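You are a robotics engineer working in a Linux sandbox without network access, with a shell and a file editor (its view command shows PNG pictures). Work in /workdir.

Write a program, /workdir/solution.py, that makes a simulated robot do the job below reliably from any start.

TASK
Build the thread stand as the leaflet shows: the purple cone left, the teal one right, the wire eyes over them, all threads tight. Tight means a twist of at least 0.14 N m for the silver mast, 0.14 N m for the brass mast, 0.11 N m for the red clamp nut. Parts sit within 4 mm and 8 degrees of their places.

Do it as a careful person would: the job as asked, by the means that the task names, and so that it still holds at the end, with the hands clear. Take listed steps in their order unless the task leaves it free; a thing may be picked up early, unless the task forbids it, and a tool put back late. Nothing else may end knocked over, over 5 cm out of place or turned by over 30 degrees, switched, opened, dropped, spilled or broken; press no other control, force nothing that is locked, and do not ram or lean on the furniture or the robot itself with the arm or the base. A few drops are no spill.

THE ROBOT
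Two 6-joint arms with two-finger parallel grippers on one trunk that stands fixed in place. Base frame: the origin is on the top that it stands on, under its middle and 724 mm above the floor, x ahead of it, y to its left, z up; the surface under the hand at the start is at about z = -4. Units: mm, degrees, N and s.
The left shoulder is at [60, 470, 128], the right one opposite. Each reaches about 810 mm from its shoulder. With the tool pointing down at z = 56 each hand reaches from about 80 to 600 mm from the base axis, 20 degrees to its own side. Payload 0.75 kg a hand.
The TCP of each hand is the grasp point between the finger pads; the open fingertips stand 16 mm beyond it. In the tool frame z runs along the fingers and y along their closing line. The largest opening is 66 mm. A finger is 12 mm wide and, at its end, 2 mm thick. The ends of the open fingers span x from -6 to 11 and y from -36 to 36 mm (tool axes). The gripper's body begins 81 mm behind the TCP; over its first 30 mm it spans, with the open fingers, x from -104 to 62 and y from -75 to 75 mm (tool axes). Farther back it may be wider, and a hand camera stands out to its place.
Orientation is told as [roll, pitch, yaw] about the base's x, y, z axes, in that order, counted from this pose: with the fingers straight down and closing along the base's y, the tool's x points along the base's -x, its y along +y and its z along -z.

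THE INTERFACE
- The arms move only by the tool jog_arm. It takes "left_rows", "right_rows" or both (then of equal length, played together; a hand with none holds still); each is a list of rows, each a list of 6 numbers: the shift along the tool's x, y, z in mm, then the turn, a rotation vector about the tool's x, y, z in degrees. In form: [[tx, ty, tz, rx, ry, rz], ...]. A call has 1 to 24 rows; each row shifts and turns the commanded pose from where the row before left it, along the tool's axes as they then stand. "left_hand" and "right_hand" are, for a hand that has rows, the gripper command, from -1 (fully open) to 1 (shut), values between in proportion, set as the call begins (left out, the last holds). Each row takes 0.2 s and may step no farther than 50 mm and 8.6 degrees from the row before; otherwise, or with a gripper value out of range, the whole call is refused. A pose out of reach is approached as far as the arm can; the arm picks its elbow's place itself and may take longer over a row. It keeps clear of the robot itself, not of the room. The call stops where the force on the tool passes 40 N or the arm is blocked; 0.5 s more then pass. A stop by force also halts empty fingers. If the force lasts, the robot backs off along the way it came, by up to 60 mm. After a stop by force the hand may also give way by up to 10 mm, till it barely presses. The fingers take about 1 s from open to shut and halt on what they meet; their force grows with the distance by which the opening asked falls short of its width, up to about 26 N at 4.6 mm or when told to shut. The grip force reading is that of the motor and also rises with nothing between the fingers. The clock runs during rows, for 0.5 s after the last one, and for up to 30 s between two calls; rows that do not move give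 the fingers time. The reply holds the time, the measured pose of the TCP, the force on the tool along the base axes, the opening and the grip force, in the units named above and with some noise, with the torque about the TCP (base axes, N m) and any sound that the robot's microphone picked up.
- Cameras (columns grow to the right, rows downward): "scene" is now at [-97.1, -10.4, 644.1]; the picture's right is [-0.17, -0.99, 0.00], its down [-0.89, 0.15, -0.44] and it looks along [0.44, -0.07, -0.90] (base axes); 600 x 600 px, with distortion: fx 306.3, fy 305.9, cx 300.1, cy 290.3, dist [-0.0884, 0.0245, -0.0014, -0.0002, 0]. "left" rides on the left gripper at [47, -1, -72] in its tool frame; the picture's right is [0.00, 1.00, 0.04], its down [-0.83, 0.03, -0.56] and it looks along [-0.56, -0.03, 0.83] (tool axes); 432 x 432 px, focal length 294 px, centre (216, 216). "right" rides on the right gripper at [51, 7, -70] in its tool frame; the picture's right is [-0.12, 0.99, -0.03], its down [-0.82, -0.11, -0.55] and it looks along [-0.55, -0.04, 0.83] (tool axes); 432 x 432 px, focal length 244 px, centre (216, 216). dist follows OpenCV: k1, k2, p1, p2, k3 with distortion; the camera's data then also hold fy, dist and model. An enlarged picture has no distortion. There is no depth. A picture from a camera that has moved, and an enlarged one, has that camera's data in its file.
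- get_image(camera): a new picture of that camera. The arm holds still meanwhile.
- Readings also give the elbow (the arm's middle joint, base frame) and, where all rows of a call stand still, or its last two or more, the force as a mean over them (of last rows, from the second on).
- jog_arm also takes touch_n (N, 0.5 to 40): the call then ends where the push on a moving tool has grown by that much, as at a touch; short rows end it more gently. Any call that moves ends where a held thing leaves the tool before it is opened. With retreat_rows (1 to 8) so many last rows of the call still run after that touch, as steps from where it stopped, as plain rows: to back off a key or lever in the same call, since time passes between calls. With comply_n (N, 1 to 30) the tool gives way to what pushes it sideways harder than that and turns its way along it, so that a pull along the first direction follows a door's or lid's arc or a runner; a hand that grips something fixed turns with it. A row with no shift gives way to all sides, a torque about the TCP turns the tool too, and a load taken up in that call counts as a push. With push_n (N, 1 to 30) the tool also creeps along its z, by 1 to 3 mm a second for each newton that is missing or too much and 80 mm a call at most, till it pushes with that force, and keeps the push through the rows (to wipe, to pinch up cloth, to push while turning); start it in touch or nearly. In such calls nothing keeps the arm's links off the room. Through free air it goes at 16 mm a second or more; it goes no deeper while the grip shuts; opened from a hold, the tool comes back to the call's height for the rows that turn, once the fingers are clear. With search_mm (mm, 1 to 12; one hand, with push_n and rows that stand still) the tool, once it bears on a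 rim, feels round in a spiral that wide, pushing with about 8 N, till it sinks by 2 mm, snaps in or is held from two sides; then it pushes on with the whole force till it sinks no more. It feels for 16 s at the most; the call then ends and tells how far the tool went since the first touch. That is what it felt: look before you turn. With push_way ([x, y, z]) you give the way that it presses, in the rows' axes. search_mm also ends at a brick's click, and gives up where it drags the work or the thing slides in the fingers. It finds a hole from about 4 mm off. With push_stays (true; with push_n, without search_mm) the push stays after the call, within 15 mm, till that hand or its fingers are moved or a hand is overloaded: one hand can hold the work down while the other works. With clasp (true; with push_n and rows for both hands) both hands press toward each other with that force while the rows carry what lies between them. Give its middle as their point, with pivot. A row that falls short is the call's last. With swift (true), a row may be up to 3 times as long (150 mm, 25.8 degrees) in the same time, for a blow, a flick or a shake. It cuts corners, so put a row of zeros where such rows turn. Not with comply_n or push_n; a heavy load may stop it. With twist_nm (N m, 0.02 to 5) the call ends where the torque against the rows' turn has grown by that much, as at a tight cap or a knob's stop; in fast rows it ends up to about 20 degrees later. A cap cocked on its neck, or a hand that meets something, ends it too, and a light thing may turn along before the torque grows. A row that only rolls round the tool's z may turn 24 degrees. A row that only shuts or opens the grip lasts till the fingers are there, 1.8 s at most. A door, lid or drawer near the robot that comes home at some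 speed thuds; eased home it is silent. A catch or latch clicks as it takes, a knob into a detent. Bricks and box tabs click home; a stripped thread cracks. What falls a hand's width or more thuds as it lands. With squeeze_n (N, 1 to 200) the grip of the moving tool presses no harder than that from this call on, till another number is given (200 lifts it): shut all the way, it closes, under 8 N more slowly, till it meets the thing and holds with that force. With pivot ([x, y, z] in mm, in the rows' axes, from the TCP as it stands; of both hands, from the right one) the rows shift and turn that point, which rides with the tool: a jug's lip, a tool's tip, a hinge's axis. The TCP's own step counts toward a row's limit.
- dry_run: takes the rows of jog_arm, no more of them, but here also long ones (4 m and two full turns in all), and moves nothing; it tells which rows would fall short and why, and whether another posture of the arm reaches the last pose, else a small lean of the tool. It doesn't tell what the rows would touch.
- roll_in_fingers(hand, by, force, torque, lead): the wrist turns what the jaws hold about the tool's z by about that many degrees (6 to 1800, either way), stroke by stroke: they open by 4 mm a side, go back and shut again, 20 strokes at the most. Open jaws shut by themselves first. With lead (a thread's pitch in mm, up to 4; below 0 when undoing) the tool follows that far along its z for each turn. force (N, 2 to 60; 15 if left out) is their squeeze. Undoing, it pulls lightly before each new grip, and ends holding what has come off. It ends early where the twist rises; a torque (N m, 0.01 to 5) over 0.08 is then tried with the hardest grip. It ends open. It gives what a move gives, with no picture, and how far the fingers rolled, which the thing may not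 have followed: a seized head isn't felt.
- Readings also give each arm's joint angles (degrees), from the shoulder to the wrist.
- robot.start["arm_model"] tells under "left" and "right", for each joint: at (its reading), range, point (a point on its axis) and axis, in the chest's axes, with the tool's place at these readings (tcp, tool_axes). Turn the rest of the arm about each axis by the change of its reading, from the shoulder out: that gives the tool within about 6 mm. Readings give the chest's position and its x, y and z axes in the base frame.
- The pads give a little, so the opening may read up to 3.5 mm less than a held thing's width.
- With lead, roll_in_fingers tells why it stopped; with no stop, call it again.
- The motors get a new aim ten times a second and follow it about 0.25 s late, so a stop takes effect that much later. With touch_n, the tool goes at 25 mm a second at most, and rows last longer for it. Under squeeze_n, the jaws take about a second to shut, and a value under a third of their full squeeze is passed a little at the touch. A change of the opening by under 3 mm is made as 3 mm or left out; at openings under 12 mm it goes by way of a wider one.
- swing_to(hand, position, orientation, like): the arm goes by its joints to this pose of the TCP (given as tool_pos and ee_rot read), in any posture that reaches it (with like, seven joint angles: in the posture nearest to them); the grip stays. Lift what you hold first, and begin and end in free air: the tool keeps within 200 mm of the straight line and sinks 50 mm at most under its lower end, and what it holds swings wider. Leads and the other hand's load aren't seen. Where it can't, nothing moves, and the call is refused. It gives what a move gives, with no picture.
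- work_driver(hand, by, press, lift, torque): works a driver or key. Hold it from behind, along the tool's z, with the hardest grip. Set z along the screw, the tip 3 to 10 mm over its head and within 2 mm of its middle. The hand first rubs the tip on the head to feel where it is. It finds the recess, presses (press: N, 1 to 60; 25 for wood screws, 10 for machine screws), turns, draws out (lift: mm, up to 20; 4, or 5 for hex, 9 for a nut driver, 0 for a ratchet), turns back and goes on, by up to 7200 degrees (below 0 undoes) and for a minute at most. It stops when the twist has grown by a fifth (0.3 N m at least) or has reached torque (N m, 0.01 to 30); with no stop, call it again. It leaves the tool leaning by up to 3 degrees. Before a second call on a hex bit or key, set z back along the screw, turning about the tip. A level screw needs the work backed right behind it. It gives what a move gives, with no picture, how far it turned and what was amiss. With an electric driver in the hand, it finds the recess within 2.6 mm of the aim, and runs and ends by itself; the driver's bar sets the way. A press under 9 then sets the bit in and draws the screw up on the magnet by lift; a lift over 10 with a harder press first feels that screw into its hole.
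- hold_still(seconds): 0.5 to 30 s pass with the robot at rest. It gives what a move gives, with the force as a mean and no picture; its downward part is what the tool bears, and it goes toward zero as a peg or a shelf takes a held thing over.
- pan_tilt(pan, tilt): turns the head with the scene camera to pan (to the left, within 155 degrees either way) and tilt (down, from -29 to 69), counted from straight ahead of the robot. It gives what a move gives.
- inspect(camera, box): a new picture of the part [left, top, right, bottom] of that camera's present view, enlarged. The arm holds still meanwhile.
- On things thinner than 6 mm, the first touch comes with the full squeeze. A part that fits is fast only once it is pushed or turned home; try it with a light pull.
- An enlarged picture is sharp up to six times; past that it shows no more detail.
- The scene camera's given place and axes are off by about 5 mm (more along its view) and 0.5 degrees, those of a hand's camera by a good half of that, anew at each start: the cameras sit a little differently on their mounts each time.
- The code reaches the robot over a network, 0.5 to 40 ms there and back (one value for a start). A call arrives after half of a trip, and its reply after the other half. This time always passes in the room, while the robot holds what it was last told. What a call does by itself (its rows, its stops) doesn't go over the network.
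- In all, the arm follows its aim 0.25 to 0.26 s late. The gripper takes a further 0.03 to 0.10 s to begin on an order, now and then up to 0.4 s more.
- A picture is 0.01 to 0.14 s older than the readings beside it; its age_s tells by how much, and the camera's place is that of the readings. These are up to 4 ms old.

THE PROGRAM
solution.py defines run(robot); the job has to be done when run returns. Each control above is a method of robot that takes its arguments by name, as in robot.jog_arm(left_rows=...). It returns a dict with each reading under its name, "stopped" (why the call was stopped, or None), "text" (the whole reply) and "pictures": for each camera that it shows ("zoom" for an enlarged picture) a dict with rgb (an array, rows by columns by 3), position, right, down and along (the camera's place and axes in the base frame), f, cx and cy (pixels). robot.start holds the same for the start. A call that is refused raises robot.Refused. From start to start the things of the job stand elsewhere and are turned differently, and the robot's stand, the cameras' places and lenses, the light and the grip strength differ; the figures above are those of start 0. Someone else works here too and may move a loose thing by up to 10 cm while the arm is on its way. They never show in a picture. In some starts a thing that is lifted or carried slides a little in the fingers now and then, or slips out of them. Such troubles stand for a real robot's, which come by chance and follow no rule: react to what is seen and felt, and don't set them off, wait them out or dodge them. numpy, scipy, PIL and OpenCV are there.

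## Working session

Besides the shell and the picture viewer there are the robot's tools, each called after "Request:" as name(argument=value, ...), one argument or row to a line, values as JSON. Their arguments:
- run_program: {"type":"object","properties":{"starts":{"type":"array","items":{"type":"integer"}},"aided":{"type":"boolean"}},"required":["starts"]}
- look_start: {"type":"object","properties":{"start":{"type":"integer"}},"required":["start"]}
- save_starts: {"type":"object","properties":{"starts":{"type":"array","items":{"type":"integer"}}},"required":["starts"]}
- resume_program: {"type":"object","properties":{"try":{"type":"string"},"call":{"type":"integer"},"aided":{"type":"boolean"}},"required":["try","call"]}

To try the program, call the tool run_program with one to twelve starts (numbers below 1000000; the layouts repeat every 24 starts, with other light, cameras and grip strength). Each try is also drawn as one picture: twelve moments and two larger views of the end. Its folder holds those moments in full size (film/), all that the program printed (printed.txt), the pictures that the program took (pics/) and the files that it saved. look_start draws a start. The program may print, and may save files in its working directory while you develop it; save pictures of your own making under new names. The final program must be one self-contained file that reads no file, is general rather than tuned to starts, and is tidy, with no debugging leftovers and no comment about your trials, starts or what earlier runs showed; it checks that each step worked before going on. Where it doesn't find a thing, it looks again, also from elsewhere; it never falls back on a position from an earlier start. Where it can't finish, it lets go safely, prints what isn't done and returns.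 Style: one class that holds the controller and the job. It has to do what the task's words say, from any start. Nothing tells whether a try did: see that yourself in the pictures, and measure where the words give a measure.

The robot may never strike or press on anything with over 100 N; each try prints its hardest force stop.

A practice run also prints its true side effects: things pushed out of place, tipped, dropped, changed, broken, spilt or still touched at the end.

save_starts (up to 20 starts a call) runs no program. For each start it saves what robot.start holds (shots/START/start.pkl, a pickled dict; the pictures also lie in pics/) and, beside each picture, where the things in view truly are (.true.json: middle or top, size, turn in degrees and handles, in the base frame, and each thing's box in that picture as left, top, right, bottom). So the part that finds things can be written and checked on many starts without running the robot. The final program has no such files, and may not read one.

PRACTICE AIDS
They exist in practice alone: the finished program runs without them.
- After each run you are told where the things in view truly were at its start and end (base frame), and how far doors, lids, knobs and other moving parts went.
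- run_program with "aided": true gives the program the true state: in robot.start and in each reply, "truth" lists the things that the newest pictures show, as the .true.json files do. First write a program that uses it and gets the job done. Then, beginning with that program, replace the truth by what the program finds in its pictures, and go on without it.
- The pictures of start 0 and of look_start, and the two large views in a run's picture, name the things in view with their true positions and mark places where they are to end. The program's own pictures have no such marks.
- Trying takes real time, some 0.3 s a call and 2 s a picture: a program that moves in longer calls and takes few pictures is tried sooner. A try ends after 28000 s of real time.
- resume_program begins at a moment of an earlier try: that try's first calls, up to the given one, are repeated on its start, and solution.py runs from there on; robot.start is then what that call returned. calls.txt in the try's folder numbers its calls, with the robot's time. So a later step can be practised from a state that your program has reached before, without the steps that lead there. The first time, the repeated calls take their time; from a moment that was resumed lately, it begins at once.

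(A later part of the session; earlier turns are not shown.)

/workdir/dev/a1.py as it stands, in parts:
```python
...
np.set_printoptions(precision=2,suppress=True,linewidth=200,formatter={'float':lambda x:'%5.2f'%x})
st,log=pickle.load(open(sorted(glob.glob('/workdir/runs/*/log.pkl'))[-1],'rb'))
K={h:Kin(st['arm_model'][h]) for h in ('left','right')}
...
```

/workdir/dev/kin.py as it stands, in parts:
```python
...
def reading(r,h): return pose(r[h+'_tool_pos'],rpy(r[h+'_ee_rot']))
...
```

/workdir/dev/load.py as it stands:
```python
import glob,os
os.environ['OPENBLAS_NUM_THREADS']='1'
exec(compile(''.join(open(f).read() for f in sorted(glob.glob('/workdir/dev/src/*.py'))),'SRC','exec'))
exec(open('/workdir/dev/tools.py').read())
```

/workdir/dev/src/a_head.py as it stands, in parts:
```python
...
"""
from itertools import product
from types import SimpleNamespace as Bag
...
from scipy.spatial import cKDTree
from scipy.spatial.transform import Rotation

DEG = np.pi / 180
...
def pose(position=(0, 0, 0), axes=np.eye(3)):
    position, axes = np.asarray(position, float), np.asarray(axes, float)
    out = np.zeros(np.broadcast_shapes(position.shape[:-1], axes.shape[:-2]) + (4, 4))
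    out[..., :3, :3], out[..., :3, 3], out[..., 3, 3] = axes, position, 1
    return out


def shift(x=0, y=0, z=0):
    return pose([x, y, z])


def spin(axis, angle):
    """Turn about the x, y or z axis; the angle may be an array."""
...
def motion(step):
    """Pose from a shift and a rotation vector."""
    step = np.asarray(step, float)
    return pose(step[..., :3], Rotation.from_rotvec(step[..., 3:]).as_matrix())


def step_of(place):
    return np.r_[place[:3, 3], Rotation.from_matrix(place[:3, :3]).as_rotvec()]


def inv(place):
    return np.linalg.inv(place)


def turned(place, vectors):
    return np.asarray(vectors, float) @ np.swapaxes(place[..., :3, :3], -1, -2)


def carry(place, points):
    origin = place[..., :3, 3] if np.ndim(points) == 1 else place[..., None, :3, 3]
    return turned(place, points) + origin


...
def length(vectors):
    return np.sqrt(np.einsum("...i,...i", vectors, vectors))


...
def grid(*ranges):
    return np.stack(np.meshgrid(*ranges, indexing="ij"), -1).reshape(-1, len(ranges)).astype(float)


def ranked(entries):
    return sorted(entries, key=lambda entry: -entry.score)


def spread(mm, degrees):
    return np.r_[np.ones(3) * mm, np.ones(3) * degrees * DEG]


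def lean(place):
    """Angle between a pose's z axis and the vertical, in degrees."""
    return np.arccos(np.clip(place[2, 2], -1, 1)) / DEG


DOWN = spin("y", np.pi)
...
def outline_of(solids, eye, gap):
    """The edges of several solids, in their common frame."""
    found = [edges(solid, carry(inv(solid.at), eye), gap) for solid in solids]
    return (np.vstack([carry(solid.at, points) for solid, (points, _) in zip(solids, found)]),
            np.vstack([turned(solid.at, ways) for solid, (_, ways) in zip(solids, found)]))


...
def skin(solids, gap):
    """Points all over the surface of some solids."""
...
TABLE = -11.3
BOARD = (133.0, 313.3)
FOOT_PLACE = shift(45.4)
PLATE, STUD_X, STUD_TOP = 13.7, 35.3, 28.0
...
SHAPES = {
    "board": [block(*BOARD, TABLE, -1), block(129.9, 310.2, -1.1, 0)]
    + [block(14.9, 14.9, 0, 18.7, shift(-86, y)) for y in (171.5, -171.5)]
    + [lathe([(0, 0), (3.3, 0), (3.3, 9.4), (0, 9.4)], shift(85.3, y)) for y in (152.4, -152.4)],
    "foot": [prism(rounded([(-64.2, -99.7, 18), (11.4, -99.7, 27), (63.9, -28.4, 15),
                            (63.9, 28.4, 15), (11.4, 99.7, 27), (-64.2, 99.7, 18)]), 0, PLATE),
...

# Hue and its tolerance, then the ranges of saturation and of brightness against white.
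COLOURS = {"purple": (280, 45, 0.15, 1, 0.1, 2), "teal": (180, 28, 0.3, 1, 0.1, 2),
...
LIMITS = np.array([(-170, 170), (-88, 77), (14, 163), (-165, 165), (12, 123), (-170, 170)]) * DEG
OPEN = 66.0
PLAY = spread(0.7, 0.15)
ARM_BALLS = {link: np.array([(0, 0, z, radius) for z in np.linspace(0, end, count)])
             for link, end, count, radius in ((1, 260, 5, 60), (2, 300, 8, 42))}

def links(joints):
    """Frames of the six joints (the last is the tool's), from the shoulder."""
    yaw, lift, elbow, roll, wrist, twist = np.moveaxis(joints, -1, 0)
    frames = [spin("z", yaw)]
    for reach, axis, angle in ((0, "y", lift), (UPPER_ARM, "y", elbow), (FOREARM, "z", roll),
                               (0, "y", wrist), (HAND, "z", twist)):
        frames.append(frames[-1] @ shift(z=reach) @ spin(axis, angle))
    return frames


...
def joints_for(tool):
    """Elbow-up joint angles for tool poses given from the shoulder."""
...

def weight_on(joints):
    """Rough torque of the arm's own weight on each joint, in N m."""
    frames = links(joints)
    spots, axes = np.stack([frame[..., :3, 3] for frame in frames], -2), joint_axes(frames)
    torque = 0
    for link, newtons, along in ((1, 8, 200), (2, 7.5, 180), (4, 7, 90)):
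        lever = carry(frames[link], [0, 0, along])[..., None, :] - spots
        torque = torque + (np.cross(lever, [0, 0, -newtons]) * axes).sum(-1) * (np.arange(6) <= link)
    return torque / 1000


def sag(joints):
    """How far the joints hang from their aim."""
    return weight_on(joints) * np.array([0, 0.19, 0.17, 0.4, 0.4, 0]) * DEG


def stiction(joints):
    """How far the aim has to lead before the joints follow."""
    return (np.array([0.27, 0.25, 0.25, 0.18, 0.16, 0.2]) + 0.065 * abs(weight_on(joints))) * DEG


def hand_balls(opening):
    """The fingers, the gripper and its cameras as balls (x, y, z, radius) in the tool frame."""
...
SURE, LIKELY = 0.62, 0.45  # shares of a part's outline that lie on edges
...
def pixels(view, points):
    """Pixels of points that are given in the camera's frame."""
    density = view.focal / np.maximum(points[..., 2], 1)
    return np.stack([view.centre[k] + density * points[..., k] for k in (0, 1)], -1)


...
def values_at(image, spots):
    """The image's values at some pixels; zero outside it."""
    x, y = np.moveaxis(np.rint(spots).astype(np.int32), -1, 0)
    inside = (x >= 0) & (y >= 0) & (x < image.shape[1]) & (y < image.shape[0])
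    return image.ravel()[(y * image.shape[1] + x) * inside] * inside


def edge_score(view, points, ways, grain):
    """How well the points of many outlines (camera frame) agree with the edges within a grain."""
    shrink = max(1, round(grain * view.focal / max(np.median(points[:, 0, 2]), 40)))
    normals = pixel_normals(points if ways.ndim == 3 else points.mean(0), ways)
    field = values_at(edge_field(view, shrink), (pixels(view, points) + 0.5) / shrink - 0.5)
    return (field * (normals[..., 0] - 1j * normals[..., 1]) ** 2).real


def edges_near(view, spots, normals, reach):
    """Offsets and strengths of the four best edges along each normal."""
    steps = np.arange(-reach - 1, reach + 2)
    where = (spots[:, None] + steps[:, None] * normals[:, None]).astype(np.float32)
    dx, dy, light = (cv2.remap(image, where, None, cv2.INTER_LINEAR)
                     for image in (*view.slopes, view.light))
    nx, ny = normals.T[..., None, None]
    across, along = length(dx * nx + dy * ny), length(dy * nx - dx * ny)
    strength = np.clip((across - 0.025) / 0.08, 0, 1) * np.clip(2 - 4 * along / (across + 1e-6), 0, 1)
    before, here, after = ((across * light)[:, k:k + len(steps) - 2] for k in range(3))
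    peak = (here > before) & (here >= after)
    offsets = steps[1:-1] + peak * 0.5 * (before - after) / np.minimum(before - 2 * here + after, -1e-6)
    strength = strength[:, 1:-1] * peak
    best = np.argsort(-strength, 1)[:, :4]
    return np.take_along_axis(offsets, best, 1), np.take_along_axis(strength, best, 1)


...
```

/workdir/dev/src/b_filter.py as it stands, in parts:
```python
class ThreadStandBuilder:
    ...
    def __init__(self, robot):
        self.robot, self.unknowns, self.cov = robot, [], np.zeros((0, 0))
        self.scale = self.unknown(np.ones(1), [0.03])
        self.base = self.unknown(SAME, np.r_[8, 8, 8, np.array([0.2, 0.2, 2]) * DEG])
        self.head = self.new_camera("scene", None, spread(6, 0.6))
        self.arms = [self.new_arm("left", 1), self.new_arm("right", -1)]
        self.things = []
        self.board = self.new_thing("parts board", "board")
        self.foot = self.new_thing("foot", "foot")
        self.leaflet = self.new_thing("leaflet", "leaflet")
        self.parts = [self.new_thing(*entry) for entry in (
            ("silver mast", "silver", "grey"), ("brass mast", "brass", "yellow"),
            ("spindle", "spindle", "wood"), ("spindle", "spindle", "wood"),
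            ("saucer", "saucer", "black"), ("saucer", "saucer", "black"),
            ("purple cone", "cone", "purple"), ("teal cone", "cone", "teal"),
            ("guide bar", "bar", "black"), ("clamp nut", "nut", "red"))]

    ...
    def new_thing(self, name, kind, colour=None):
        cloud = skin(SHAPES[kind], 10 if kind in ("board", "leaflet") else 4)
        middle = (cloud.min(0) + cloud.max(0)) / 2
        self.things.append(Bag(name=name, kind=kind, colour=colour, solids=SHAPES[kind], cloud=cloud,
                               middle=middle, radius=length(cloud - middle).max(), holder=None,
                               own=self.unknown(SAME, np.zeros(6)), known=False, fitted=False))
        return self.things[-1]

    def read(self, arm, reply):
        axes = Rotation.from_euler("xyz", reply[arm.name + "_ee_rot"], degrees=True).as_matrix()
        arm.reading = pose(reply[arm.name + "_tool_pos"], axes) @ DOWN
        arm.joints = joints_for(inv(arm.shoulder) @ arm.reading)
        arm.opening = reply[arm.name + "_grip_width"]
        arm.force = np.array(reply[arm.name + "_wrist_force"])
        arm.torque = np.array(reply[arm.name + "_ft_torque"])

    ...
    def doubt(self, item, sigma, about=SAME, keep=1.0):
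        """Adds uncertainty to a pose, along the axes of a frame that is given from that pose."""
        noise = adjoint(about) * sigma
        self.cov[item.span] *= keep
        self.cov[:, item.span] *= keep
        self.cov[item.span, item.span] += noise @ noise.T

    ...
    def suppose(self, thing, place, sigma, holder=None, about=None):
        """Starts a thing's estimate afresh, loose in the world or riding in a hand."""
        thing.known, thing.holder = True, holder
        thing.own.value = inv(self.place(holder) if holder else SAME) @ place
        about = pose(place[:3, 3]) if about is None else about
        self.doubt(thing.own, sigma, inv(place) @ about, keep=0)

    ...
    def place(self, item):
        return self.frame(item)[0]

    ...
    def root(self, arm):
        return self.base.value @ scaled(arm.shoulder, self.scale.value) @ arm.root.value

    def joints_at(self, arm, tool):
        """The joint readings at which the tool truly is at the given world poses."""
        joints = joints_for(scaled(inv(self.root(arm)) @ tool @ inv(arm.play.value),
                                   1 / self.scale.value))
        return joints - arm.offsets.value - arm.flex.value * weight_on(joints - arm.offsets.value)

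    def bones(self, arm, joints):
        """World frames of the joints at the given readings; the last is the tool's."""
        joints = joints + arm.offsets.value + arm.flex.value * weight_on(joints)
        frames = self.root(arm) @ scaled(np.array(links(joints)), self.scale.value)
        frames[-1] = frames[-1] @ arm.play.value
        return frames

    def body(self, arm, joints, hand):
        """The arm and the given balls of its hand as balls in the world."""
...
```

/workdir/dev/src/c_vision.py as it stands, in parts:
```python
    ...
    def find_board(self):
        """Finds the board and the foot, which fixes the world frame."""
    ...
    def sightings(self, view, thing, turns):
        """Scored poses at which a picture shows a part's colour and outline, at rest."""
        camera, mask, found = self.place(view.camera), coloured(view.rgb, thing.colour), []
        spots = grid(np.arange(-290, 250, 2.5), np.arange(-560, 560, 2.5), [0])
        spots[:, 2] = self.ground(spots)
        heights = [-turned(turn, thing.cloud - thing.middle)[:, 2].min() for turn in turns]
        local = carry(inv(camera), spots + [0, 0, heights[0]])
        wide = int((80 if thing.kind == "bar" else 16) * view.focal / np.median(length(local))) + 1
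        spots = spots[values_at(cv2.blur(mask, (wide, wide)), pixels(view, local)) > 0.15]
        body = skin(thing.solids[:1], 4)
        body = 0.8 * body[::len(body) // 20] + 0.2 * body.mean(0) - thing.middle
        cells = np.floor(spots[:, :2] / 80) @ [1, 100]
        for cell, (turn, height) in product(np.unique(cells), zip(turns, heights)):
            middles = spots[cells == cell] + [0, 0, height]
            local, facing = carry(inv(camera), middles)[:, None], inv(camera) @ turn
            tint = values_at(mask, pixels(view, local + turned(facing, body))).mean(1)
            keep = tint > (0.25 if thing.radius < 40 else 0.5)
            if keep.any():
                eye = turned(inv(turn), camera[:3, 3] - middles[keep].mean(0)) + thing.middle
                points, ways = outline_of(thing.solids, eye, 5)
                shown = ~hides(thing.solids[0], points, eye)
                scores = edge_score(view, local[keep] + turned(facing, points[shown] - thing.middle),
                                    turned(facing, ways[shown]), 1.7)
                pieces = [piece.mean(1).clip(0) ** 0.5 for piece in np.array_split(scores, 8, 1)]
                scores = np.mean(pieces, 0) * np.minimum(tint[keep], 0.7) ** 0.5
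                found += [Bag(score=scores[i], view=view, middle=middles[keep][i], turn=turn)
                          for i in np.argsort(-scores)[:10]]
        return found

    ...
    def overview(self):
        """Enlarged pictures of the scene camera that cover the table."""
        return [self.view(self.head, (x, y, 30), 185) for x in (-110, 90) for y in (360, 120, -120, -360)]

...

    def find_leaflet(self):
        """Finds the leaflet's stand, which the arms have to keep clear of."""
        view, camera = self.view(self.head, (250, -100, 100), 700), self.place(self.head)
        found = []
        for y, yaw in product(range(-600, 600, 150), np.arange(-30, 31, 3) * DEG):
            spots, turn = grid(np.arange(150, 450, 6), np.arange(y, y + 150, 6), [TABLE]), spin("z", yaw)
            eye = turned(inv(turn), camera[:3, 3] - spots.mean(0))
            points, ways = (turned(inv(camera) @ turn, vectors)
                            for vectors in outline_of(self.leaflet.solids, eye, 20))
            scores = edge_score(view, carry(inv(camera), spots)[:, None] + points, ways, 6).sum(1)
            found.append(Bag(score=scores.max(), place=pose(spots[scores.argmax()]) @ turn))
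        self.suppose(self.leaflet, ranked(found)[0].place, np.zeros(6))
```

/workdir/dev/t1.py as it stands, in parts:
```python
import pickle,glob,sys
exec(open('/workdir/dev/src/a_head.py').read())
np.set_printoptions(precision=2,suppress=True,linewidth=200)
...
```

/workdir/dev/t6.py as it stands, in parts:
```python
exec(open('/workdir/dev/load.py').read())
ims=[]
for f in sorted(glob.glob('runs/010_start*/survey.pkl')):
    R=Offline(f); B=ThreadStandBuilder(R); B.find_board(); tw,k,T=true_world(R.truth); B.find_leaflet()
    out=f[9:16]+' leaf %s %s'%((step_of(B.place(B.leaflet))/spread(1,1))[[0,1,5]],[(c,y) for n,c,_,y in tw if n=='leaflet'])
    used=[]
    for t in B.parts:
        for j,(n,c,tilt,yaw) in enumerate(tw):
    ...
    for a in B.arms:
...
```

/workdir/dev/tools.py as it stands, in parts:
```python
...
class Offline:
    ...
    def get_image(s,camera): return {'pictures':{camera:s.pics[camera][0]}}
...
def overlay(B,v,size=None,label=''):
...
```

```bash
cd /workdir && python - <<'EOF'
s=open('/workdir/dev/src/c_vision.py').read()
s=s[:s.index("    def find_leaflet")]+'''    def find_leaflet(self):
        """Finds the leaflet by its outline and its fine print; the arms have to keep clear of it."""
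        view, camera = self.view(self.head, (200, -100, 100), 600), self.place(self.head)
        paper = cv2.morphologyEx(view.light, cv2.MORPH_CLOSE, np.ones((9, 9)))
        ink = (view.light < 0.93 * paper) & (paper > np.median(paper))
        printed = cv2.dilate(ink.astype(np.float32), np.ones((15, 15)))
        sheet, found = skin(self.leaflet.solids, 50), []
        for y, yaw in product(range(-600, 600, 150), np.arange(-30, 31, 2) * DEG):
            spots, turn = grid(np.arange(150, 450, 5), np.arange(y, y + 150, 5), [TABLE]), spin("z", yaw)
            local, facing = carry(inv(camera), spots)[:, None], inv(camera) @ turn
            eye = turned(inv(turn), camera[:3, 3] - spots.mean(0))
            points, ways = outline_of(self.leaflet.solids, eye, 25)
            scores = balanced(edge_score(view, local + turned(facing, points), turned(facing, ways), 4)) \\
                * values_at(printed, pixels(view, local + turned(facing, sheet))).mean(1) ** 2
            found.append(Bag(score=scores.max(), place=pose(spots[scores.argmax()]) @ turn))
        self.suppose(self.leaflet, ranked(found)[0].place, np.zeros(6))
'''
s=s.replace('''                pieces = [piece.mean(1).clip(0) ** 0.5 for piece in np.array_split(scores, 8, 1)]
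                scores = np.mean(pieces, 0) * np''','''                scores = balanced(scores) * np''')
open('/workdir/dev/src/c_vision.py','w').write(s)
s=open('/workdir/dev/src/a_head.py').read()
s=s.replace('''def edges_near(''','''def balanced(scores):
    """One score for each outline, high only where all its stretches agree."""
    return np.mean([piece.mean(1).clip(0) ** 0.5 for piece in np.array_split(scores, 8, 1)], 0)


def edges_near(''')
open('/workdir/dev/src/a_head.py','w').write(s)
EOF
python dev/t6.py | cut -c1-70
```

```text
start0/ leaf [ 255. -365.    0.] [(array([ 244.2, -361. ,  121. ]), -9
start12 leaf [ 425. -560.   24.] [(array([ 252.8, -360. ,  116.5]), -9
start14 leaf [ 250. -365.    0.] [(array([ 239.2, -353.7,  118.6]), -9
start15 leaf [ 255. -335.   -4.] [(array([ 253.9, -323.3,  119.8]), -8
start17 leaf [ 235. -370.    0.] [(array([ 238.8, -365.9,  116.9]), -9
start19 leaf [ 255. -370.   -2.] [(array([ 243.6, -358.1,  121.4]), -9
start2/ leaf [ 365. -395.   -2.] [(array([ 240.8, -332.2,  116.3]), -8
start5/ leaf [ 220. -370.    6.] [(array([ 252.3, -383.8,  124.5]), -9
start6/ leaf [ 255. -355.   -6.] [(array([ 250.5, -348. ,  119.2]), -9
start7/ leaf [ 225. -375.    2.] [(array([ 252.5, -384.9,  122.8]), -9
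start9/ leaf [ 210. -365.   14.] [(array([ 245.6, -374. ,  118. ]), -9
```

```bash
cd /workdir && python - <<'EOF'
s=open('/workdir/dev/src/c_vision.py').read()
s=s[:s.index("\n    def find_leaflet")]
open('/workdir/dev/src/c_vision.py','w').write(s)
s=open('/workdir/dev/src/a_head.py').read()
import re
s=re.sub(r'    "leaflet": .*\n','',s)
s=s.replace("from itertools import product","from functools import cache\nfrom itertools import permutations, product")
s=s.replace('''PLAY = spread''','''PLAY = spread''').replace('''

def links(joints)''','''FIXED_BALLS = np.array(
    [(60, y, z, radius) for y in (470, -470) for z, radius in ((10, 105), (128, 70))]
    + [(0, 0, 0, 55)] + [(-z / 6, 0, z, 32) for z in range(30, 640, 30)])


def links(joints)''').replace("42))}\nFIXED","42))}\nFIXED")
s=s.replace('''def weight_on(''','''def slack(joints):
    """How far the joints are from their nearest limit, in degrees."""
    return np.minimum(joints - LIMITS[:, 0], LIMITS[:, 1] - joints).min(-1) / DEG


def weight_on(''')
s=s.replace('''def inv(place)''','''def between(start, end, count):
    """Poses on the straight way from one pose to another, without the first."""
    return start @ motion(np.arange(1, count + 1)[:, None] / count * step_of(inv(start) @ end))


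def inv(place)''')
s=s.replace('''# Hue and its''','''# Height of the grip on a part, its width there, and how far beyond the TCP that spot lies.
GRIPS = {"silver": (68, 15, 0), "brass": (60, 15, 0), "spindle": (90, 11.4, 0),
         "saucer": (8, 56, 10.5), "cone": (68, 38.5, 5), "bar": (6.5, 22.6, 11.5),
         "nut": (7.5, 25.4, 11)}

# Hue and its''')
open('/workdir/dev/src/a_head.py','w').write(s)
s=open('/workdir/dev/src/b_filter.py').read()
s=s.replace('''        self.leaflet = self.new_thing("leaflet", "leaflet")\n''','').replace('10 if kind in ("board", "leaflet") else 4','7 if kind == "board" else 4')
open('/workdir/dev/src/b_filter.py','w').write(s)
EOF
grep -n -A3 "42))}" dev/src/a_head.py
cat > dev/src/d_motion.py <<'EOF'

    # ------------------------------------------------------------ moving

    def command(self, control, **arguments):
        """Runs one of the robot's moving controls and takes in its readings."""
        reply = getattr(self.robot, control)(**arguments)
        for arm in self.arms:
            before = arm.joints
            self.read(arm, reply)
            keep = 0.98 * np.exp(-2 * length(arm.joints - before))
            arm.play.value = motion(keep * step_of(arm.play.value))
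            self.doubt(arm.play, PLAY * np.sqrt(1 - keep ** 2), keep=keep)
        return reply

    def jog(self, arm, rows, **options):
        rows = np.round(np.asarray(rows, float), 3).tolist()
        return self.command("jog_arm", **{arm.name + "_rows": rows}, **options)

    def fingers(self, arm, opening, squeeze=200):
        order = {arm.name + "_hand": float(np.clip(1 - 2 * opening / OPEN, -1, 1))}
        return self.jog(arm, np.zeros((4, 6)), squeeze_n=squeeze, **order)

    def follow(self, arm, path, **options):
        """Runs through joint readings, aiming ahead of sag and friction; returns a stop's reason."""
        for piece in np.array_split(path, 1 + len(path) // 23):
            aims, lead = [arm.joints - sag(arm.joints) + arm.lead], arm.lead
            for before, joints in zip([arm.joints, *piece], piece):
                lead = np.clip(lead + 8 * (joints - before), -stiction(joints), stiction(joints))
                aims.append(joints - sag(joints) + lead)
            tools = links(np.array(aims + aims[-1:]))[-1]
            rows = np.array([step_of(step) for step in inv(tools[:-1]) @ tools[1:]]) / spread(1, 1)
            rows /= np.maximum(length(rows.reshape(-1, 2, 3)) / (49, 8.5), 1).max(1)[:, None]
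            stopped = self.jog(arm, rows, **options)["stopped"]
            arm.lead = lead if stopped else np.clip(aims[-1] + sag(arm.joints) - arm.joints,
                                                    -stiction(arm.joints), stiction(arm.joints))
            if stopped:
                return stopped
        return None

    def glide(self, arm, goal, pace=10, **options):
        """Moves the tool straight to a world pose, by so many millimetres a row."""
        start = self.place(arm)
        count = length((step_of(inv(start) @ goal) / spread(pace, 4)).reshape(2, 3)).max()
        return self.follow(arm, self.joints_at(arm, between(start, goal, int(count) + 1)), **options)

    def settle(self, arm, goal, within=1.0, tip=(0, 0, 10)):
        """Corrects the tool's pose till a point in its frame is where it should be."""
        for _ in range(7):
            error = inv(goal) @ self.place(arm)
            if length(turned(goal, carry(error, tip) - tip) * (1, 1, 0.6)) < within \
                    and length(step_of(error)[3:]) < within * DEG:
                break
            self.glide(arm, goal)

    def load(self, arm):
        """The part that a hand holds, if any."""
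        return next((part for part in self.parts if part.holder is arm), None)

    def clearance(self, arm, opening, ignore=()):
        """A function that tells how near the arm and its load come to anything at given joints."""
        hand, load = hand_balls(opening), self.load(arm)
        if load and all(load is not thing for thing in ignore):
            cloud = carry(load.own.value, skin(load.solids, 12)) / self.scale.value
            hand = np.vstack([hand, np.c_[cloud, np.ones(len(cloud))]])
        tree = cKDTree(np.vstack([
            carry(self.place(thing), thing.cloud) for thing in self.things
            if thing.known and all(thing is not skipped for skipped in (load, *ignore))]))
        other = self.other(arm)
        robot = np.vstack([self.body(other, other.joints, hand_balls(other.opening)),
                           FIXED_BALLS * self.scale.value])
        robot[-len(FIXED_BALLS):, :3] = carry(self.base.value, robot[-len(FIXED_BALLS):, :3])

        def gaps(joints):
            balls = self.body(arm, joints, hand)[..., len(ARM_BALLS[1]):, :]
            centres, radii = balls[..., :3], balls[..., 3]
            to_robot = cdist(centres.reshape(-1, 3), robot[:, :3]) - robot[:, 3]
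            to_leaflet = (centres - (BOARD[0], 0, TABLE)) @ LEAFLET_FACING + 50 * (radii < 15)
            return (np.min([tree.query(centres, distance_upper_bound=70)[0], centres[..., 2] - TABLE,
                            to_robot.min(1).reshape(radii.shape), to_leaflet], 0) - radii).min(-1)
        return gaps

    def other(self, arm):
        return self.arms[arm is self.arms[0]]

    def sweep(self, start, end):
        """Joint readings from one posture to another, a row apart."""
        tools = links(np.linspace(start, end, 6))[-1]
        steps = np.array([step_of(step) for step in inv(tools[:-1]) @ tools[1:]]) / spread(28, 6.5)
        return np.linspace(start, end, 2 + int(5 * length(steps.reshape(-1, 3)).max()))[1:]

    def travel(self, arm, goal):
        """Takes the tool to a world pose on a way that keeps clear of everything."""
        start, end = arm.joints, self.joints_at(arm, goal)
        gaps, random = self.clearance(arm, arm.opening), np.random.default_rng(0)
        vias = np.linspace(start, end, 5).repeat(40, 0) + random.uniform(0.2, 1, (200, 1)) * DEG \
            * random.normal((0, -20, 10, 0, 0, 0), (12, 20, 20, 4, 15, 4), (200, 6))
        vias = vias[(slack(vias) > 0) & (gaps(vias) > 25)]
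        nodes = np.vstack([start, end, vias[::1 + len(vias) // 30]])
        apart, at_ends = cdist(*[nodes * (3, 3, 2, 1, 1, 0.3)] * 2), gaps(nodes[:2])
        ends = links(nodes[:2])[-1][:, :3, 3]

        @cache
        def room(one, two):
            path = np.linspace(nodes[one], nodes[two], 2 * len(self.sweep(nodes[one], nodes[two])) + 3)
            from_ends = cdist(links(path)[-1][:, :3, 3], ends)
            return (gaps(path) - np.minimum((at_ends - 2 + 0.15 * from_ends).min(1), 22)).min()

        routes = [(0, *middle, 1) for count in (0, 1, 2)
                  for middle in permutations(range(2, len(nodes)), count)]
        for route in sorted(routes, key=lambda way: apart[way[:-1], way[1:]].sum() + 0.2 * len(way)):
            if all(room(*leg) > 0 for leg in zip(route, route[1:])):
                for node in route[1:]:
                    if stopped := self.follow(arm, self.sweep(arm.joints, nodes[node])):
                        raise RuntimeError(f"the {arm.name} arm was stopped: {stopped}")
                return
        raise RuntimeError(f"the {arm.name} arm has no free way")

    def lookout(self, arm):
        """The tool's pose, in the base frame, in which a hand waits and watches the board."""
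        return shift(230, arm.side * 400, 250) @ spin("z", -arm.side * 82 * DEG) \
            @ spin("y", -30 * DEG) @ DOWN

    def park(self, arm):
        goal = self.bones(arm, joints_for(inv(arm.shoulder) @ self.lookout(arm)))[-1]
        if abs(self.joints_at(arm, goal) - arm.joints).max() > 5 * DEG:
            self.travel(arm, goal)
        if arm.opening < OPEN - 4 and not self.load(arm):
            self.fingers(arm, OPEN)

    def standing(self):
        """All things whose places are known and that no hand holds."""
        return [thing for thing in self.things if thing.known and not thing.holder]

    def calibrate(self, arm):
        """Looks at the board in several postures, which shows the arm's errors."""
        x, y, _ = carry(inv(self.root(arm)), (0, 0, 0))
        for heading, reach, height, tilt, bank, twist in (
                (-10, 300, 230, 10, 20, 0), (10, 360, 200, 0, -15, 80), (0, 470, 190, 0, 0, 150),
                (-8, 440, 185, 5, 0, -85), (8, 430, 270, 25, 0, 0)):
            goal = self.root(arm) @ spin("z", np.arctan2(y, x) + arm.side * heading * DEG) \
                @ shift(reach, 0, height - 120) @ spin("y", -tilt * DEG) @ spin("x", bank * DEG) \
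                @ spin("z", -arm.side * twist * DEG) @ DOWN
            joints = self.joints_at(arm, goal)
            if slack(joints) > 0 and self.clearance(arm, OPEN)(joints) > 30:
                self.travel(arm, goal)
                self.look(self.standing(), self.middle(self.foot), 120, [arm.camera], [arm.camera])
        self.park(arm)
EOF
python - <<'EOF'
s=open('/workdir/dev/src/a_head.py').read()
s=s.replace("from scipy.spatial.transform","from scipy.spatial.distance import cdist\nfrom scipy.spatial.transform")
s=s.replace("FOOT_PLACE = shift","LEAFLET_FACING = np.array([-0.81, 0, 0.59])  # it leans back from the board's far edge\nFOOT_PLACE = shift")
open('/workdir/dev/src/a_head.py','w').write(s)
EOF
cat > dev/src/e_job.py <<'EOF'

    # ------------------------------------------------------------ handling parts

    def grips(self, part, tilt):
        """Tool poses in a part's frame, all round it, that lean by some degrees from its axis."""
        height, _, depth = GRIPS[part.kind]
        headings = np.array([90, 270]) if part.kind == "bar" else np.arange(0, 360, 15)
        return shift(z=height + 4 * abs(np.sin(tilt * DEG))) @ spin("z", headings * DEG) \
            @ spin("y", -tilt * DEG) @ DOWN @ shift(z=-depth)

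    def gape(self, part):
        """The opening with which the fingers pass over a part."""
        return min(GRIPS[part.kind][1] + 18, OPEN)

    def standoff(self, part):
        """The tool's shift from a grip to where the fingers are clear of the part."""
        return shift(z=-(2 * part.middle[2] - GRIPS[part.kind][0] + 30))

    def costs(self, arm, tools, gaps):
        """How awkward each series of tool poses is; infinite where it can't be done."""
        joints = self.joints_at(arm, tools)
        room, costs = slack(joints).min(0), np.full(tools.shape[1], np.inf)
        if (able := room > 0).any():
            joints = joints[:, able]
            near = gaps(joints).min(0)
            costs[able] = np.where(near > -4, 30 * np.exp(-near / 3), np.inf) + 20 / (room[able] + 1) \
                + (joints[..., 5] ** 2).max(0) / 3 + (joints[..., 3] ** 2).max(0)
        return costs

    def plan(self, part, seat, rise, tilts):
        """The arm and the grip that suit best both to pick a part up and to lower it to a seat."""
        place, plans = self.place(part), []
        for arm in self.arms:
            gaps = self.clearance(arm, self.gape(part), ignore=[part])
            for tilt in tilts:
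                grips = self.grips(part, tilt)
                pick, put = (self.costs(arm, np.array([
                    at @ grips, at @ grips @ self.standoff(part), shift(z=up) @ at @ grips]), gaps)
                    for at, up in ((place, 35), (seat, rise)))
                total = pick + (put if part.kind == "bar" else put.min()) + abs(tilt) / 10
                plans.append(Bag(score=-total.min(), arm=arm, grip=grips[total.argmin()], tilt=tilt))
        best = ranked(plans)[0]
        return best if np.isfinite(best.score) else None

    def survey(self):
        """Clears the view, finds the board and the parts, and learns the arms' errors."""
        for arm in self.arms:
            halfway = pose((230, arm.side * 380, 270), arm.reading[:3, :3])
            for goal in (halfway, self.lookout(arm)):
                self.follow(arm, self.sweep(arm.joints, joints_for(inv(arm.shoulder) @ goal)))
        self.find_board()
        views = self.overview()
        for part in sorted(self.parts, key=lambda part: (part.kind == "silver", -part.radius)):
            self.find(part, views)
        for arm in self.arms:
            self.look(self.standing(), None, 0, [], [arm.camera])
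        for arm in self.arms:
            self.calibrate(arm)
EOF
cat > dev/debug.py <<'EOF'

# ---- dev layer
import os
exec(open('/workdir/dev/tools.py').read())
LOG=open('log.txt','w')
def log(*a): print(*a,file=LOG,flush=True)
class Spy:
    def __init__(s,r,n=0): s.r=r; s.n=n; s.start=r.start; s.Refused=r.Refused; s.truth=r.start.get('truth'); s.last=r.start
    def __getattr__(s,name):
        def f(**k):
            o=getattr(s.r,name)(**k); s.n+=1
            if o.get('truth'): s.truth=o['truth']
            if 'left_tool_pos' in o:
                s.last=o
                ex=[l for l in o['text'].split('\n') if not l.startswith(('time','left_','right_','chest','head','left joints','right joints','truth'))]
                if ex or o['stopped']: log('   #%d %s: %s'%(s.n,name,' / '.join(ex)[:400] or o['stopped']))
            return o
        return f
def sp(T): return step_of(T)/spread(1,1)
class Dev(ThreadStandBuilder):
    pics=True
    def ck(s,name):
        pickle.dump({k:v for k,v in s.__dict__.items() if k!='robot'},open('ck_%s_%d.pkl'%(name,s.robot.n),'wb')); log('== ck',name,s.robot.n,'t=%.0f cpu=%.0f'%(s.robot.last['time'],time.process_time()))
    def look(s,things,*a,**k):
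        before=[s.place(t) for t in things]; arms=[s.place(x) for x in s.arms]
        vs=super().look(things,*a,**k)
        log('  #%d look'%s.robot.n,' '.join('%s %d%%/%d%s'%(t.kind[:3],100*t.match,t.shown,'' if (d:=length(carry(s.place(t),t.middle)-carry(b,t.middle)))<1 else ' d%.0f'%d) for t,b in zip(things,before) if t.shown and (t.holder or t.match<.45 or t is things[0] or length(s.place(t)[:3,3]-b[:3,3])>1)),'| arms',*['%.1f'%length(s.place(x)[:3,3]-b[:3,3]) for x,b in zip(s.arms,arms)])
        if s.pics: Image.fromarray(np.hstack([overlay(s,v,500,'%d %s'%(s.robot.n,v.camera.name)) for v in vs])).save('look_%04d.jpg'%s.robot.n,quality=88)
        return vs
    def find(s,t,views):
        ok=super().find(t,views); log('  #%d find'%s.robot.n,t.name,views[0].camera.name,ok,s.middle(t),'lean %.0f'%lean(s.place(t))); return ok
    def state(s,a,label=''): log('  #%d'%s.robot.n,label,s.place(a)[:3,3],'F',a.force,'T',np.round(a.torque*100).astype(int),'w %.1f'%a.opening,'q6 %.0f'%(a.joints[5]/DEG))
    def snap(s,c,r,name):
        Image.fromarray(np.hstack([cv2.resize(s.view(x,c,r).rgb,(432,432),interpolation=cv2.INTER_AREA) for x in (s.head,s.arms[0].camera,s.arms[1].camera)])).save(name+'.png')
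def resume(robot,path):
    path=glob.glob('/workdir/runs/'+path+'*.pkl')[0]
    B=Dev.__new__(Dev); B.__dict__=pickle.load(open(path,'rb')); B.robot=Spy(robot,int(path[:-4].split('_')[-1]))
    for t in B.things: t.solids=SHAPES[t.kind]
    return B
EOF
cat > dev/build.sh <<'EOF'
#!/bin/bash
# build.sh            -> final solution ; build.sh exp.py -> dev solution
cd /workdir
if [ -z "$1" ]; then cat dev/src/*.py dev/tail.py > solution.py; else cat dev/src/*.py dev/debug.py dev/$1 > solution.py; fi
python -m py_compile solution.py
EOF
printf '\n\ndef run(robot):\n    ThreadStandBuilder(robot).build()\n' > dev/tail.py
chmod +x dev/build.sh
cat > dev/x1.py <<'EOF'
def run(robot):
    B=Dev(Spy(robot)); B.survey(); B.ck('survey')
    sd=np.sqrt(np.diag(B.cov))
    log('k',B.scale.value*100)
    for a in B.arms: log(a.name,'off',a.offsets.value/DEG,'flex',a.flex.value/DEG*10,'mount',sp(a.camera.own.value),sd[a.camera.own.span][:3],'root',sp(a.root.value))
    for p in B.parts:
        P=B.plan(p,B.place(B.foot)@shift(STUD_X,0,PLATE+20),25,[0,15,30,45,60]); log(p.name,P and (P.arm.name,P.tilt,P.score))
EOF
bash dev/build.sh x1.py
```

```text
314:             for link, end, count, radius in ((1, 260, 5, 60), (2, 300, 8, 42))}
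315-FIXED_BALLS = np.array(
316-    [(60, y, z, radius) for y in (470, -470) for z, radius in ((10, 105), (128, 70))]
317-    + [(0, 0, 0, 55)] + [(-z / 6, 0, z, 32) for z in range(30, 640, 30)])
```

Request:
run_program(
  starts=[0],
  aided=true,
)

```text
start 0: the program ran to its end; ended at 106 s after 64 calls; force stops 0; side effects: none; picture: runs/011_start0/film.png
truly, at the start (base frame, mm): thread guide bar middle [148.0, -37.0, 13.0], turned 90.0 degrees; wooden spindle middle [150.0, 135.0, 67.0], turned 101.0 degrees; cone saucer middle [173.0, 233.0, 14.0], turned 70.0 degrees; purple serger cone middle [346.0, 271.0, 58.0], turned -178.0 degrees; wooden spindle middle [148.0, -208.0, 67.0], turned -121.0 degrees; cone saucer middle [189.0, -335.0, 14.0], turned 56.0 degrees; teal serger cone middle [276.0, -439.0, 15.0], turned 159.0 degrees; silver mast middle [304.0, -214.0, 65.0], turned 180.0 degrees; brass mast middle [333.0, 130.0, 66.0], turned -40.0 degrees; red clamp nut middle [151.0, -153.0, 16.0], turned 109.0 degrees; thread stand foot middle [280.0, -38.0, 24.0], turned -90.0 degrees; thread stand parts board middle [235.0, -37.0, 11.0], turned -90.0 degrees; leaflet middle [479.0, -399.0, 128.0], turned -90.0 degrees; iron heat dial middle [735.0, -36.0, 233.0], turned to 0.0 degrees (shut 0.0, open 270.0); iron middle [735.0, -21.0, 230.0], turned -90.0 degrees
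truly, at the end (base frame, mm): thread guide bar middle [148.0, -37.0, 13.0], turned 90.0 degrees; wooden spindle middle [150.0, 135.0, 67.0], turned 101.0 degrees; cone saucer middle [173.0, 233.0, 14.0], turned 70.0 degrees; purple serger cone middle [346.0, 271.0, 58.0], turned -178.0 degrees; wooden spindle middle [148.0, -208.0, 67.0], turned -121.0 degrees; cone saucer middle [189.0, -335.0, 14.0], turned 56.0 degrees; teal serger cone middle [276.0, -439.0, 15.0], turned 159.0 degrees; silver mast middle [304.0, -214.0, 65.0], turned 180.0 degrees; brass mast middle [333.0, 130.0, 66.0], turned -40.0 degrees; red clamp nut middle [151.0, -153.0, 16.0], turned 109.0 degrees; leaflet middle [479.0, -399.0, 128.0], turned -90.0 degrees; orange t-shirt middle [252.0, -704.0, 21.0], its own corners (two of the hem, then the upper outer ends) [[270.0, -712.0, -3.0], [236.0, -653.0, -3.0], [215.0, -616.0, 1.0], [318.0, -777.0, -4.0]], the middle of its top edge [252.0, -589.0, -3.0], 24% lying open; thread stand foot middle [280.0, -38.0, 24.0], turned -90.0 degrees; thread stand parts board middle [235.0, -37.0, 11.0], turned -90.0 degrees
truly, parts that move: iron heat dial turns from 0 (shut) to 270 (open) degrees: 0 at the start, 0 to 0 on the way, 0 at the end
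```

```bash
cd /workdir && cat runs/011_start0/log.txt; ls runs/011_start0
```

```text
  #17 find guide bar scene True [-86.4  -0.1   5.7] lean 0
  #18 find brass mast scene True [ 97.8 168.3  58.8] lean 0
  #20 find spindle scene True [-86.2 171.1  59.3] lean 0
  #21 find spindle scene True [ -85.2 -171.9   59.1] lean 1
  #23 find purple cone scene True [109.3 309.8  50.9] lean 0
  #24 find teal cone scene True [  44.6 -400.5    9.4] lean 95
  #25 find saucer scene True [ -43.4 -298.3    6.8] lean 0
  #26 find saucer scene True [-63.4 269.5   6.9] lean 1
  #27 find clamp nut scene True [ -82.3 -116.     8.8] lean 0
  #28 find silver mast scene True [  71.  -176.7   58. ] lean 0
  #29 look boa 77%/368 spi 80%/25 | arms 9.0 1.0
  #30 look boa 70%/317 bar 29%/47 | arms 0.5 10.0
  #33 look boa 72%/651 con 82%/44 d1 | arms 4.2 0.1
  #36 look boa 76%/193 | arms 2.6 0.2
  #39 look boa 77%/271 | arms 3.0 0.3
  #43 look boa 91%/304 | arms 0.5 0.0
  #46 look boa 77%/414 | arms 2.0 0.2
  #50 look boa 78%/290 bra 38%/21 | arms 0.1 3.4
  #53 look boa 73%/340 | arms 0.1 1.7
  #56 look boa 77%/249 | arms 0.1 0.8
  #60 look boa 84%/299 | arms 0.1 1.0
  #63 look boa 72%/368 | arms 0.2 1.9
== ck survey 64 t=106 cpu=40
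k [100.]
left off [-0.4  0.2  0.3  2.8  0.9  0. ] flex [ 0.  -0.1 -0.4 -2.1  1.1  0. ] mount [-0.1  0.8 -0.4 -0.1  0.   0. ] [0.5 1.2 1.3] root [ 1.1  1.  -1.4  0.2 -0.1 -0.1]
right off [ 0.2  0.1  0.1  0.5 -1.4 -4.3] flex [ 0.  -0.1 -0.1  1.7  2.1  0. ] mount [-0.8  2.9  0.3  0.1 -0.1 -0.1] [0.5 0.9 1.1] root [-1.7  2.7  0.5 -0.2 -0.   0. ]
silver mast ('right', 0, np.float64(-1.1741847740990556))
brass mast ('left', 15, np.float64(-2.7099011158889916))
spindle ('left', 15, np.float64(-2.7031094336209747))
spindle ('right', 0, np.float64(-1.1840484390383024))
saucer ('right', 0, np.float64(-11.613387601780097))
saucer ('left', 0, np.float64(-12.52973927658416))
purple cone ('left', 15, np.float64(-2.744304477442281))
teal cone ('right', 45, np.float64(-14.130405820999707))
guide bar ('right', 0, np.float64(-15.999496377114657))
clamp nut ('right', 0, np.float64(-11.171245864851812))
calls.txt
ck_survey_64.pkl
film
film.png
log.txt
look_0029.jpg
look_0030.jpg
look_0033.jpg
look_0036.jpg
look_0039.jpg
look_0043.jpg
look_0046.jpg
look_0050.jpg
look_0053.jpg
look_0056.jpg
look_0060.jpg
look_0063.jpg
pics
printed.txt
solution.py
```

```bash
cd /workdir && python - <<'EOF'
s=open('/workdir/dev/src/e_job.py').read()
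s=s.replace('''    def survey(self):''','''    def cameras(self):
        return [self.head] + [arm.camera for arm in self.arms]

    def pick(self, part, arm, grip):
        """Grips a part, lifts it and sees how it sits in the fingers."""
        self.park(self.other(arm))
        self.travel(arm, self.place(part) @ grip @ self.standoff(part))
        self.doubt(part.own, spread(0.7, 0.7))
        self.look(self.standing(), self.middle(part), part.radius + 25, [self.head, arm.camera], [arm.camera])
        if part.match < LIKELY:
            raise RuntimeError(f"the {part.name} is not where it was")
        goal = self.place(part) @ grip
        self.fingers(arm, self.gape(part))
        self.settle(arm, goal @ self.standoff(part), 2)
        self.glide(arm, goal @ shift(z=-3))
        self.settle(arm, goal)
        self.fingers(arm, 0)
        self.take(part, arm, grip)
        self.glide(arm, shift(z=35) @ self.place(arm), 6)
        self.watch(part, self.middle(part), part.radius + 25)

    def take(self, part, arm, grip):
        """Notes that the fingers have shut on a part and centred it between them."""
        tool, spot = self.place(arm), (0, 0, GRIPS[part.kind][0])
        off = (carry(inv(tool) @ self.place(part), spot) - carry(inv(grip), spot)) * (1, 0, 1)
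        self.suppose(part, tool @ pose(off) @ inv(grip), SLIP, arm, about=tool)

    def watch(self, part, centre, radius):
        """Looks at a held part with all cameras, and makes sure that it is still held."""
        arm = part.holder
        if abs(arm.opening * self.scale.value[0] - GRIPS[part.kind][1] + 1.5) > 5:
            raise RuntimeError(f"the {part.name} is not in the fingers")
        self.look([part] + self.standing(), centre, radius, self.cameras())
        if part.match < 0.3:
            raise RuntimeError(f"the {part.name} is not seen in the fingers")

    def tool_for(self, part, goal):
        """The tool's pose that puts the held part at a goal; a round one keeps its heading."""
        turn = inv(goal) @ self.place(part)
        heading = np.arctan2(turn[1, 0] - turn[0, 1], turn[0, 0] + turn[1, 1]) * (part.kind != "bar")
        return goal @ spin("z", heading) @ inv(part.own.value)

    def bring(self, part, seat, rise):
        """Carries the held part to some height over its seat."""
        arm, headings = part.holder, np.arange(0, 1 if part.kind == "bar" else 360, 10) * DEG
        tools = seat @ spin("z", headings) @ inv(part.own.value)
        costs = self.costs(arm, np.array([tools, tools @ self.standoff(part), shift(z=rise + 15) @ tools]),
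                           self.clearance(arm, self.gape(part), ignore=[part]))
        if not np.isfinite(costs.min()):
            raise RuntimeError(f"the {part.name} can't reach its seat in this grip")
        self.travel(arm, shift(z=rise + 15) @ tools[costs.argmin()])
        self.doubt(part.own, SLIP * (1, 0.2, 1, 0.2, 0.5, 0.2), inv(part.own.value))
        self.watch(part, self.middle(part), part.radius + 45)

    def align(self, part, goal, within):
        """Steers the held part to a pose by sight."""
        for _ in range(5):
            self.settle(part.holder, self.tool_for(part, goal), 0.7 * within, part.own.value[:3, 3])
            self.watch(part, goal[:3, 3], 60)
            if length((self.place(part) - goal)[:2, 3]) < within:
                break

    def survey(self):''')
open('/workdir/dev/src/e_job.py','w').write(s)
s=open('/workdir/dev/src/a_head.py').read()
s=s.replace('''PLAY = spread(0.7, 0.15)
''','''PLAY = spread(0.7, 0.15)  # what the calibration leaves of the tool's error
SLIP = spread(1, 1) * (1.5, 0.3, 1.5, 0.8, 3, 0.8)  # how a part may shift in the fingers
''')
open('/workdir/dev/src/a_head.py','w').write(s)
s=open('/workdir/dev/debug.py').read()
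s=s.replace('''    def find(s''','''    def settle(s,arm,goal,within=1.0,tip=(0,0,10)):
        s._e=[length(carry(s.place(arm),tip)-carry(goal,tip))]; s._g=(goal,tip); super().settle(arm,goal,within,tip); log('  settle',np.array(s._e)); s._g=None
    def glide(s,arm,*a,**k):
        r=super().glide(arm,*a,**k)
        if getattr(s,'_g',None): s._e.append(length(carry(s.place(arm),s._g[1])-carry(*s._g)))
        return r
    def rel(s,p,seat,label=''): T=inv(seat)@s.place(p); log('  ',label,p.kind,'at',T[:3,3],'tilt',T[:2,2]/DEG,*(['in hand',p.own.value[:3,3],p.own.value[:2,2]/DEG] if p.holder else []))
    def find(s''')
open('/workdir/dev/debug.py','w').write(s)
EOF
cat > dev/x2.py <<'EOF'
def tr(B,key):
    B.robot.get_image(camera='scene'); log('   TRUE',[{k:v for k,v in t.items() if k not in('size','name')} for t in B.robot.truth if key in t['name']])
def run(robot):
    B=resume(robot,'011_start0/ck_survey'); p=B.parts[0]; seat=B.place(B.foot)@shift(STUD_X,0,PLATE)
    P=B.plan(p,seat,30,[0]); a=P.arm; B.pick(p,a,P.grip); B.rel(p,seat); B.state(a)
    B.bring(p,seat,18); B.rel(p,seat); B.align(p,seat@shift(z=17.5),.7); B.rel(p,seat); tr(B,'silver'); B.ck('over'); B.state(a)
    for i in range(3):
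        B.jog(a,np.zeros((5,6)),push_n=4); B.state(a,'push'); B.watch(p,seat[:3,3],60); B.rel(p,seat)
    tr(B,'silver'); B.ck('pushed')
    for i in range(5):
        B.command('roll_in_fingers',hand=a.name,by=720,force=20,torque=.2,lead=1); B.state(a,'roll'); tr(B,'silver')
    B.snap(seat[:3,3],50,'end')
EOF
bash dev/build.sh x2.py
```

```text
(no output)
```

Request:
resume_program(
  try="011_start0",
  call=64,
  aided=true,
)

```text
start 0: the program ran to its end; ended at 448 s after 59 calls; force stops 0; side effects: ts low is still touched; picture: runs/012_start0/film.png
truly, at the start (base frame, mm): thread guide bar middle [148.0, -37.0, 13.0], turned 90.0 degrees; wooden spindle middle [150.0, 135.0, 67.0], turned 101.0 degrees; cone saucer middle [173.0, 233.0, 14.0], turned 70.0 degrees; purple serger cone middle [346.0, 271.0, 58.0], turned -178.0 degrees; wooden spindle middle [148.0, -208.0, 67.0], turned -121.0 degrees; cone saucer middle [189.0, -335.0, 14.0], turned 56.0 degrees; teal serger cone middle [276.0, -439.0, 15.0], turned 159.0 degrees; silver mast middle [304.0, -214.0, 65.0], turned 180.0 degrees; brass mast middle [333.0, 130.0, 66.0], turned -40.0 degrees; red clamp nut middle [151.0, -153.0, 16.0], turned 109.0 degrees; thread stand foot middle [280.0, -38.0, 24.0], turned -90.0 degrees; thread stand parts board middle [235.0, -37.0, 11.0], turned -90.0 degrees; leaflet middle [479.0, -399.0, 128.0], turned -90.0 degrees; iron heat dial middle [735.0, -36.0, 233.0], turned to 0.0 degrees (shut 0.0, open 270.0); iron middle [735.0, -21.0, 230.0], turned -90.0 degrees
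truly, at the end (base frame, mm): thread guide bar middle [148.0, -37.0, 13.0], turned 90.0 degrees; wooden spindle middle [150.0, 135.0, 67.0], turned 101.0 degrees; cone saucer middle [174.0, 233.0, 14.0], turned 70.0 degrees; purple serger cone middle [346.0, 271.0, 58.0], turned -178.0 degrees; wooden spindle middle [148.0, -208.0, 67.0], turned -121.0 degrees; cone saucer middle [189.0, -335.0, 14.0], turned 56.0 degrees; teal serger cone middle [276.0, -439.0, 15.0], turned 159.0 degrees; silver mast middle [316.0, -39.0, 81.0], turned 109.0 degrees; brass mast middle [333.0, 130.0, 66.0], turned -40.0 degrees; red clamp nut middle [151.0, -153.0, 16.0], turned 109.0 degrees; thread stand foot middle [280.0, -39.0, 24.0], turned -91.0 degrees; thread stand parts board middle [235.0, -37.0, 11.0], turned -90.0 degrees; leaflet middle [479.0, -399.0, 128.0], turned -90.0 degrees; iron middle [735.0, -21.0, 230.0], turned -90.0 degrees; iron heat dial middle [735.0, -36.0, 233.0], turned to 0.0 degrees (shut 0.0, open 270.0)
truly, parts that move: iron heat dial turns from 0 (shut) to 270 (open) degrees: 0 at the start, 0 to 0 on the way, 0 at the end
```

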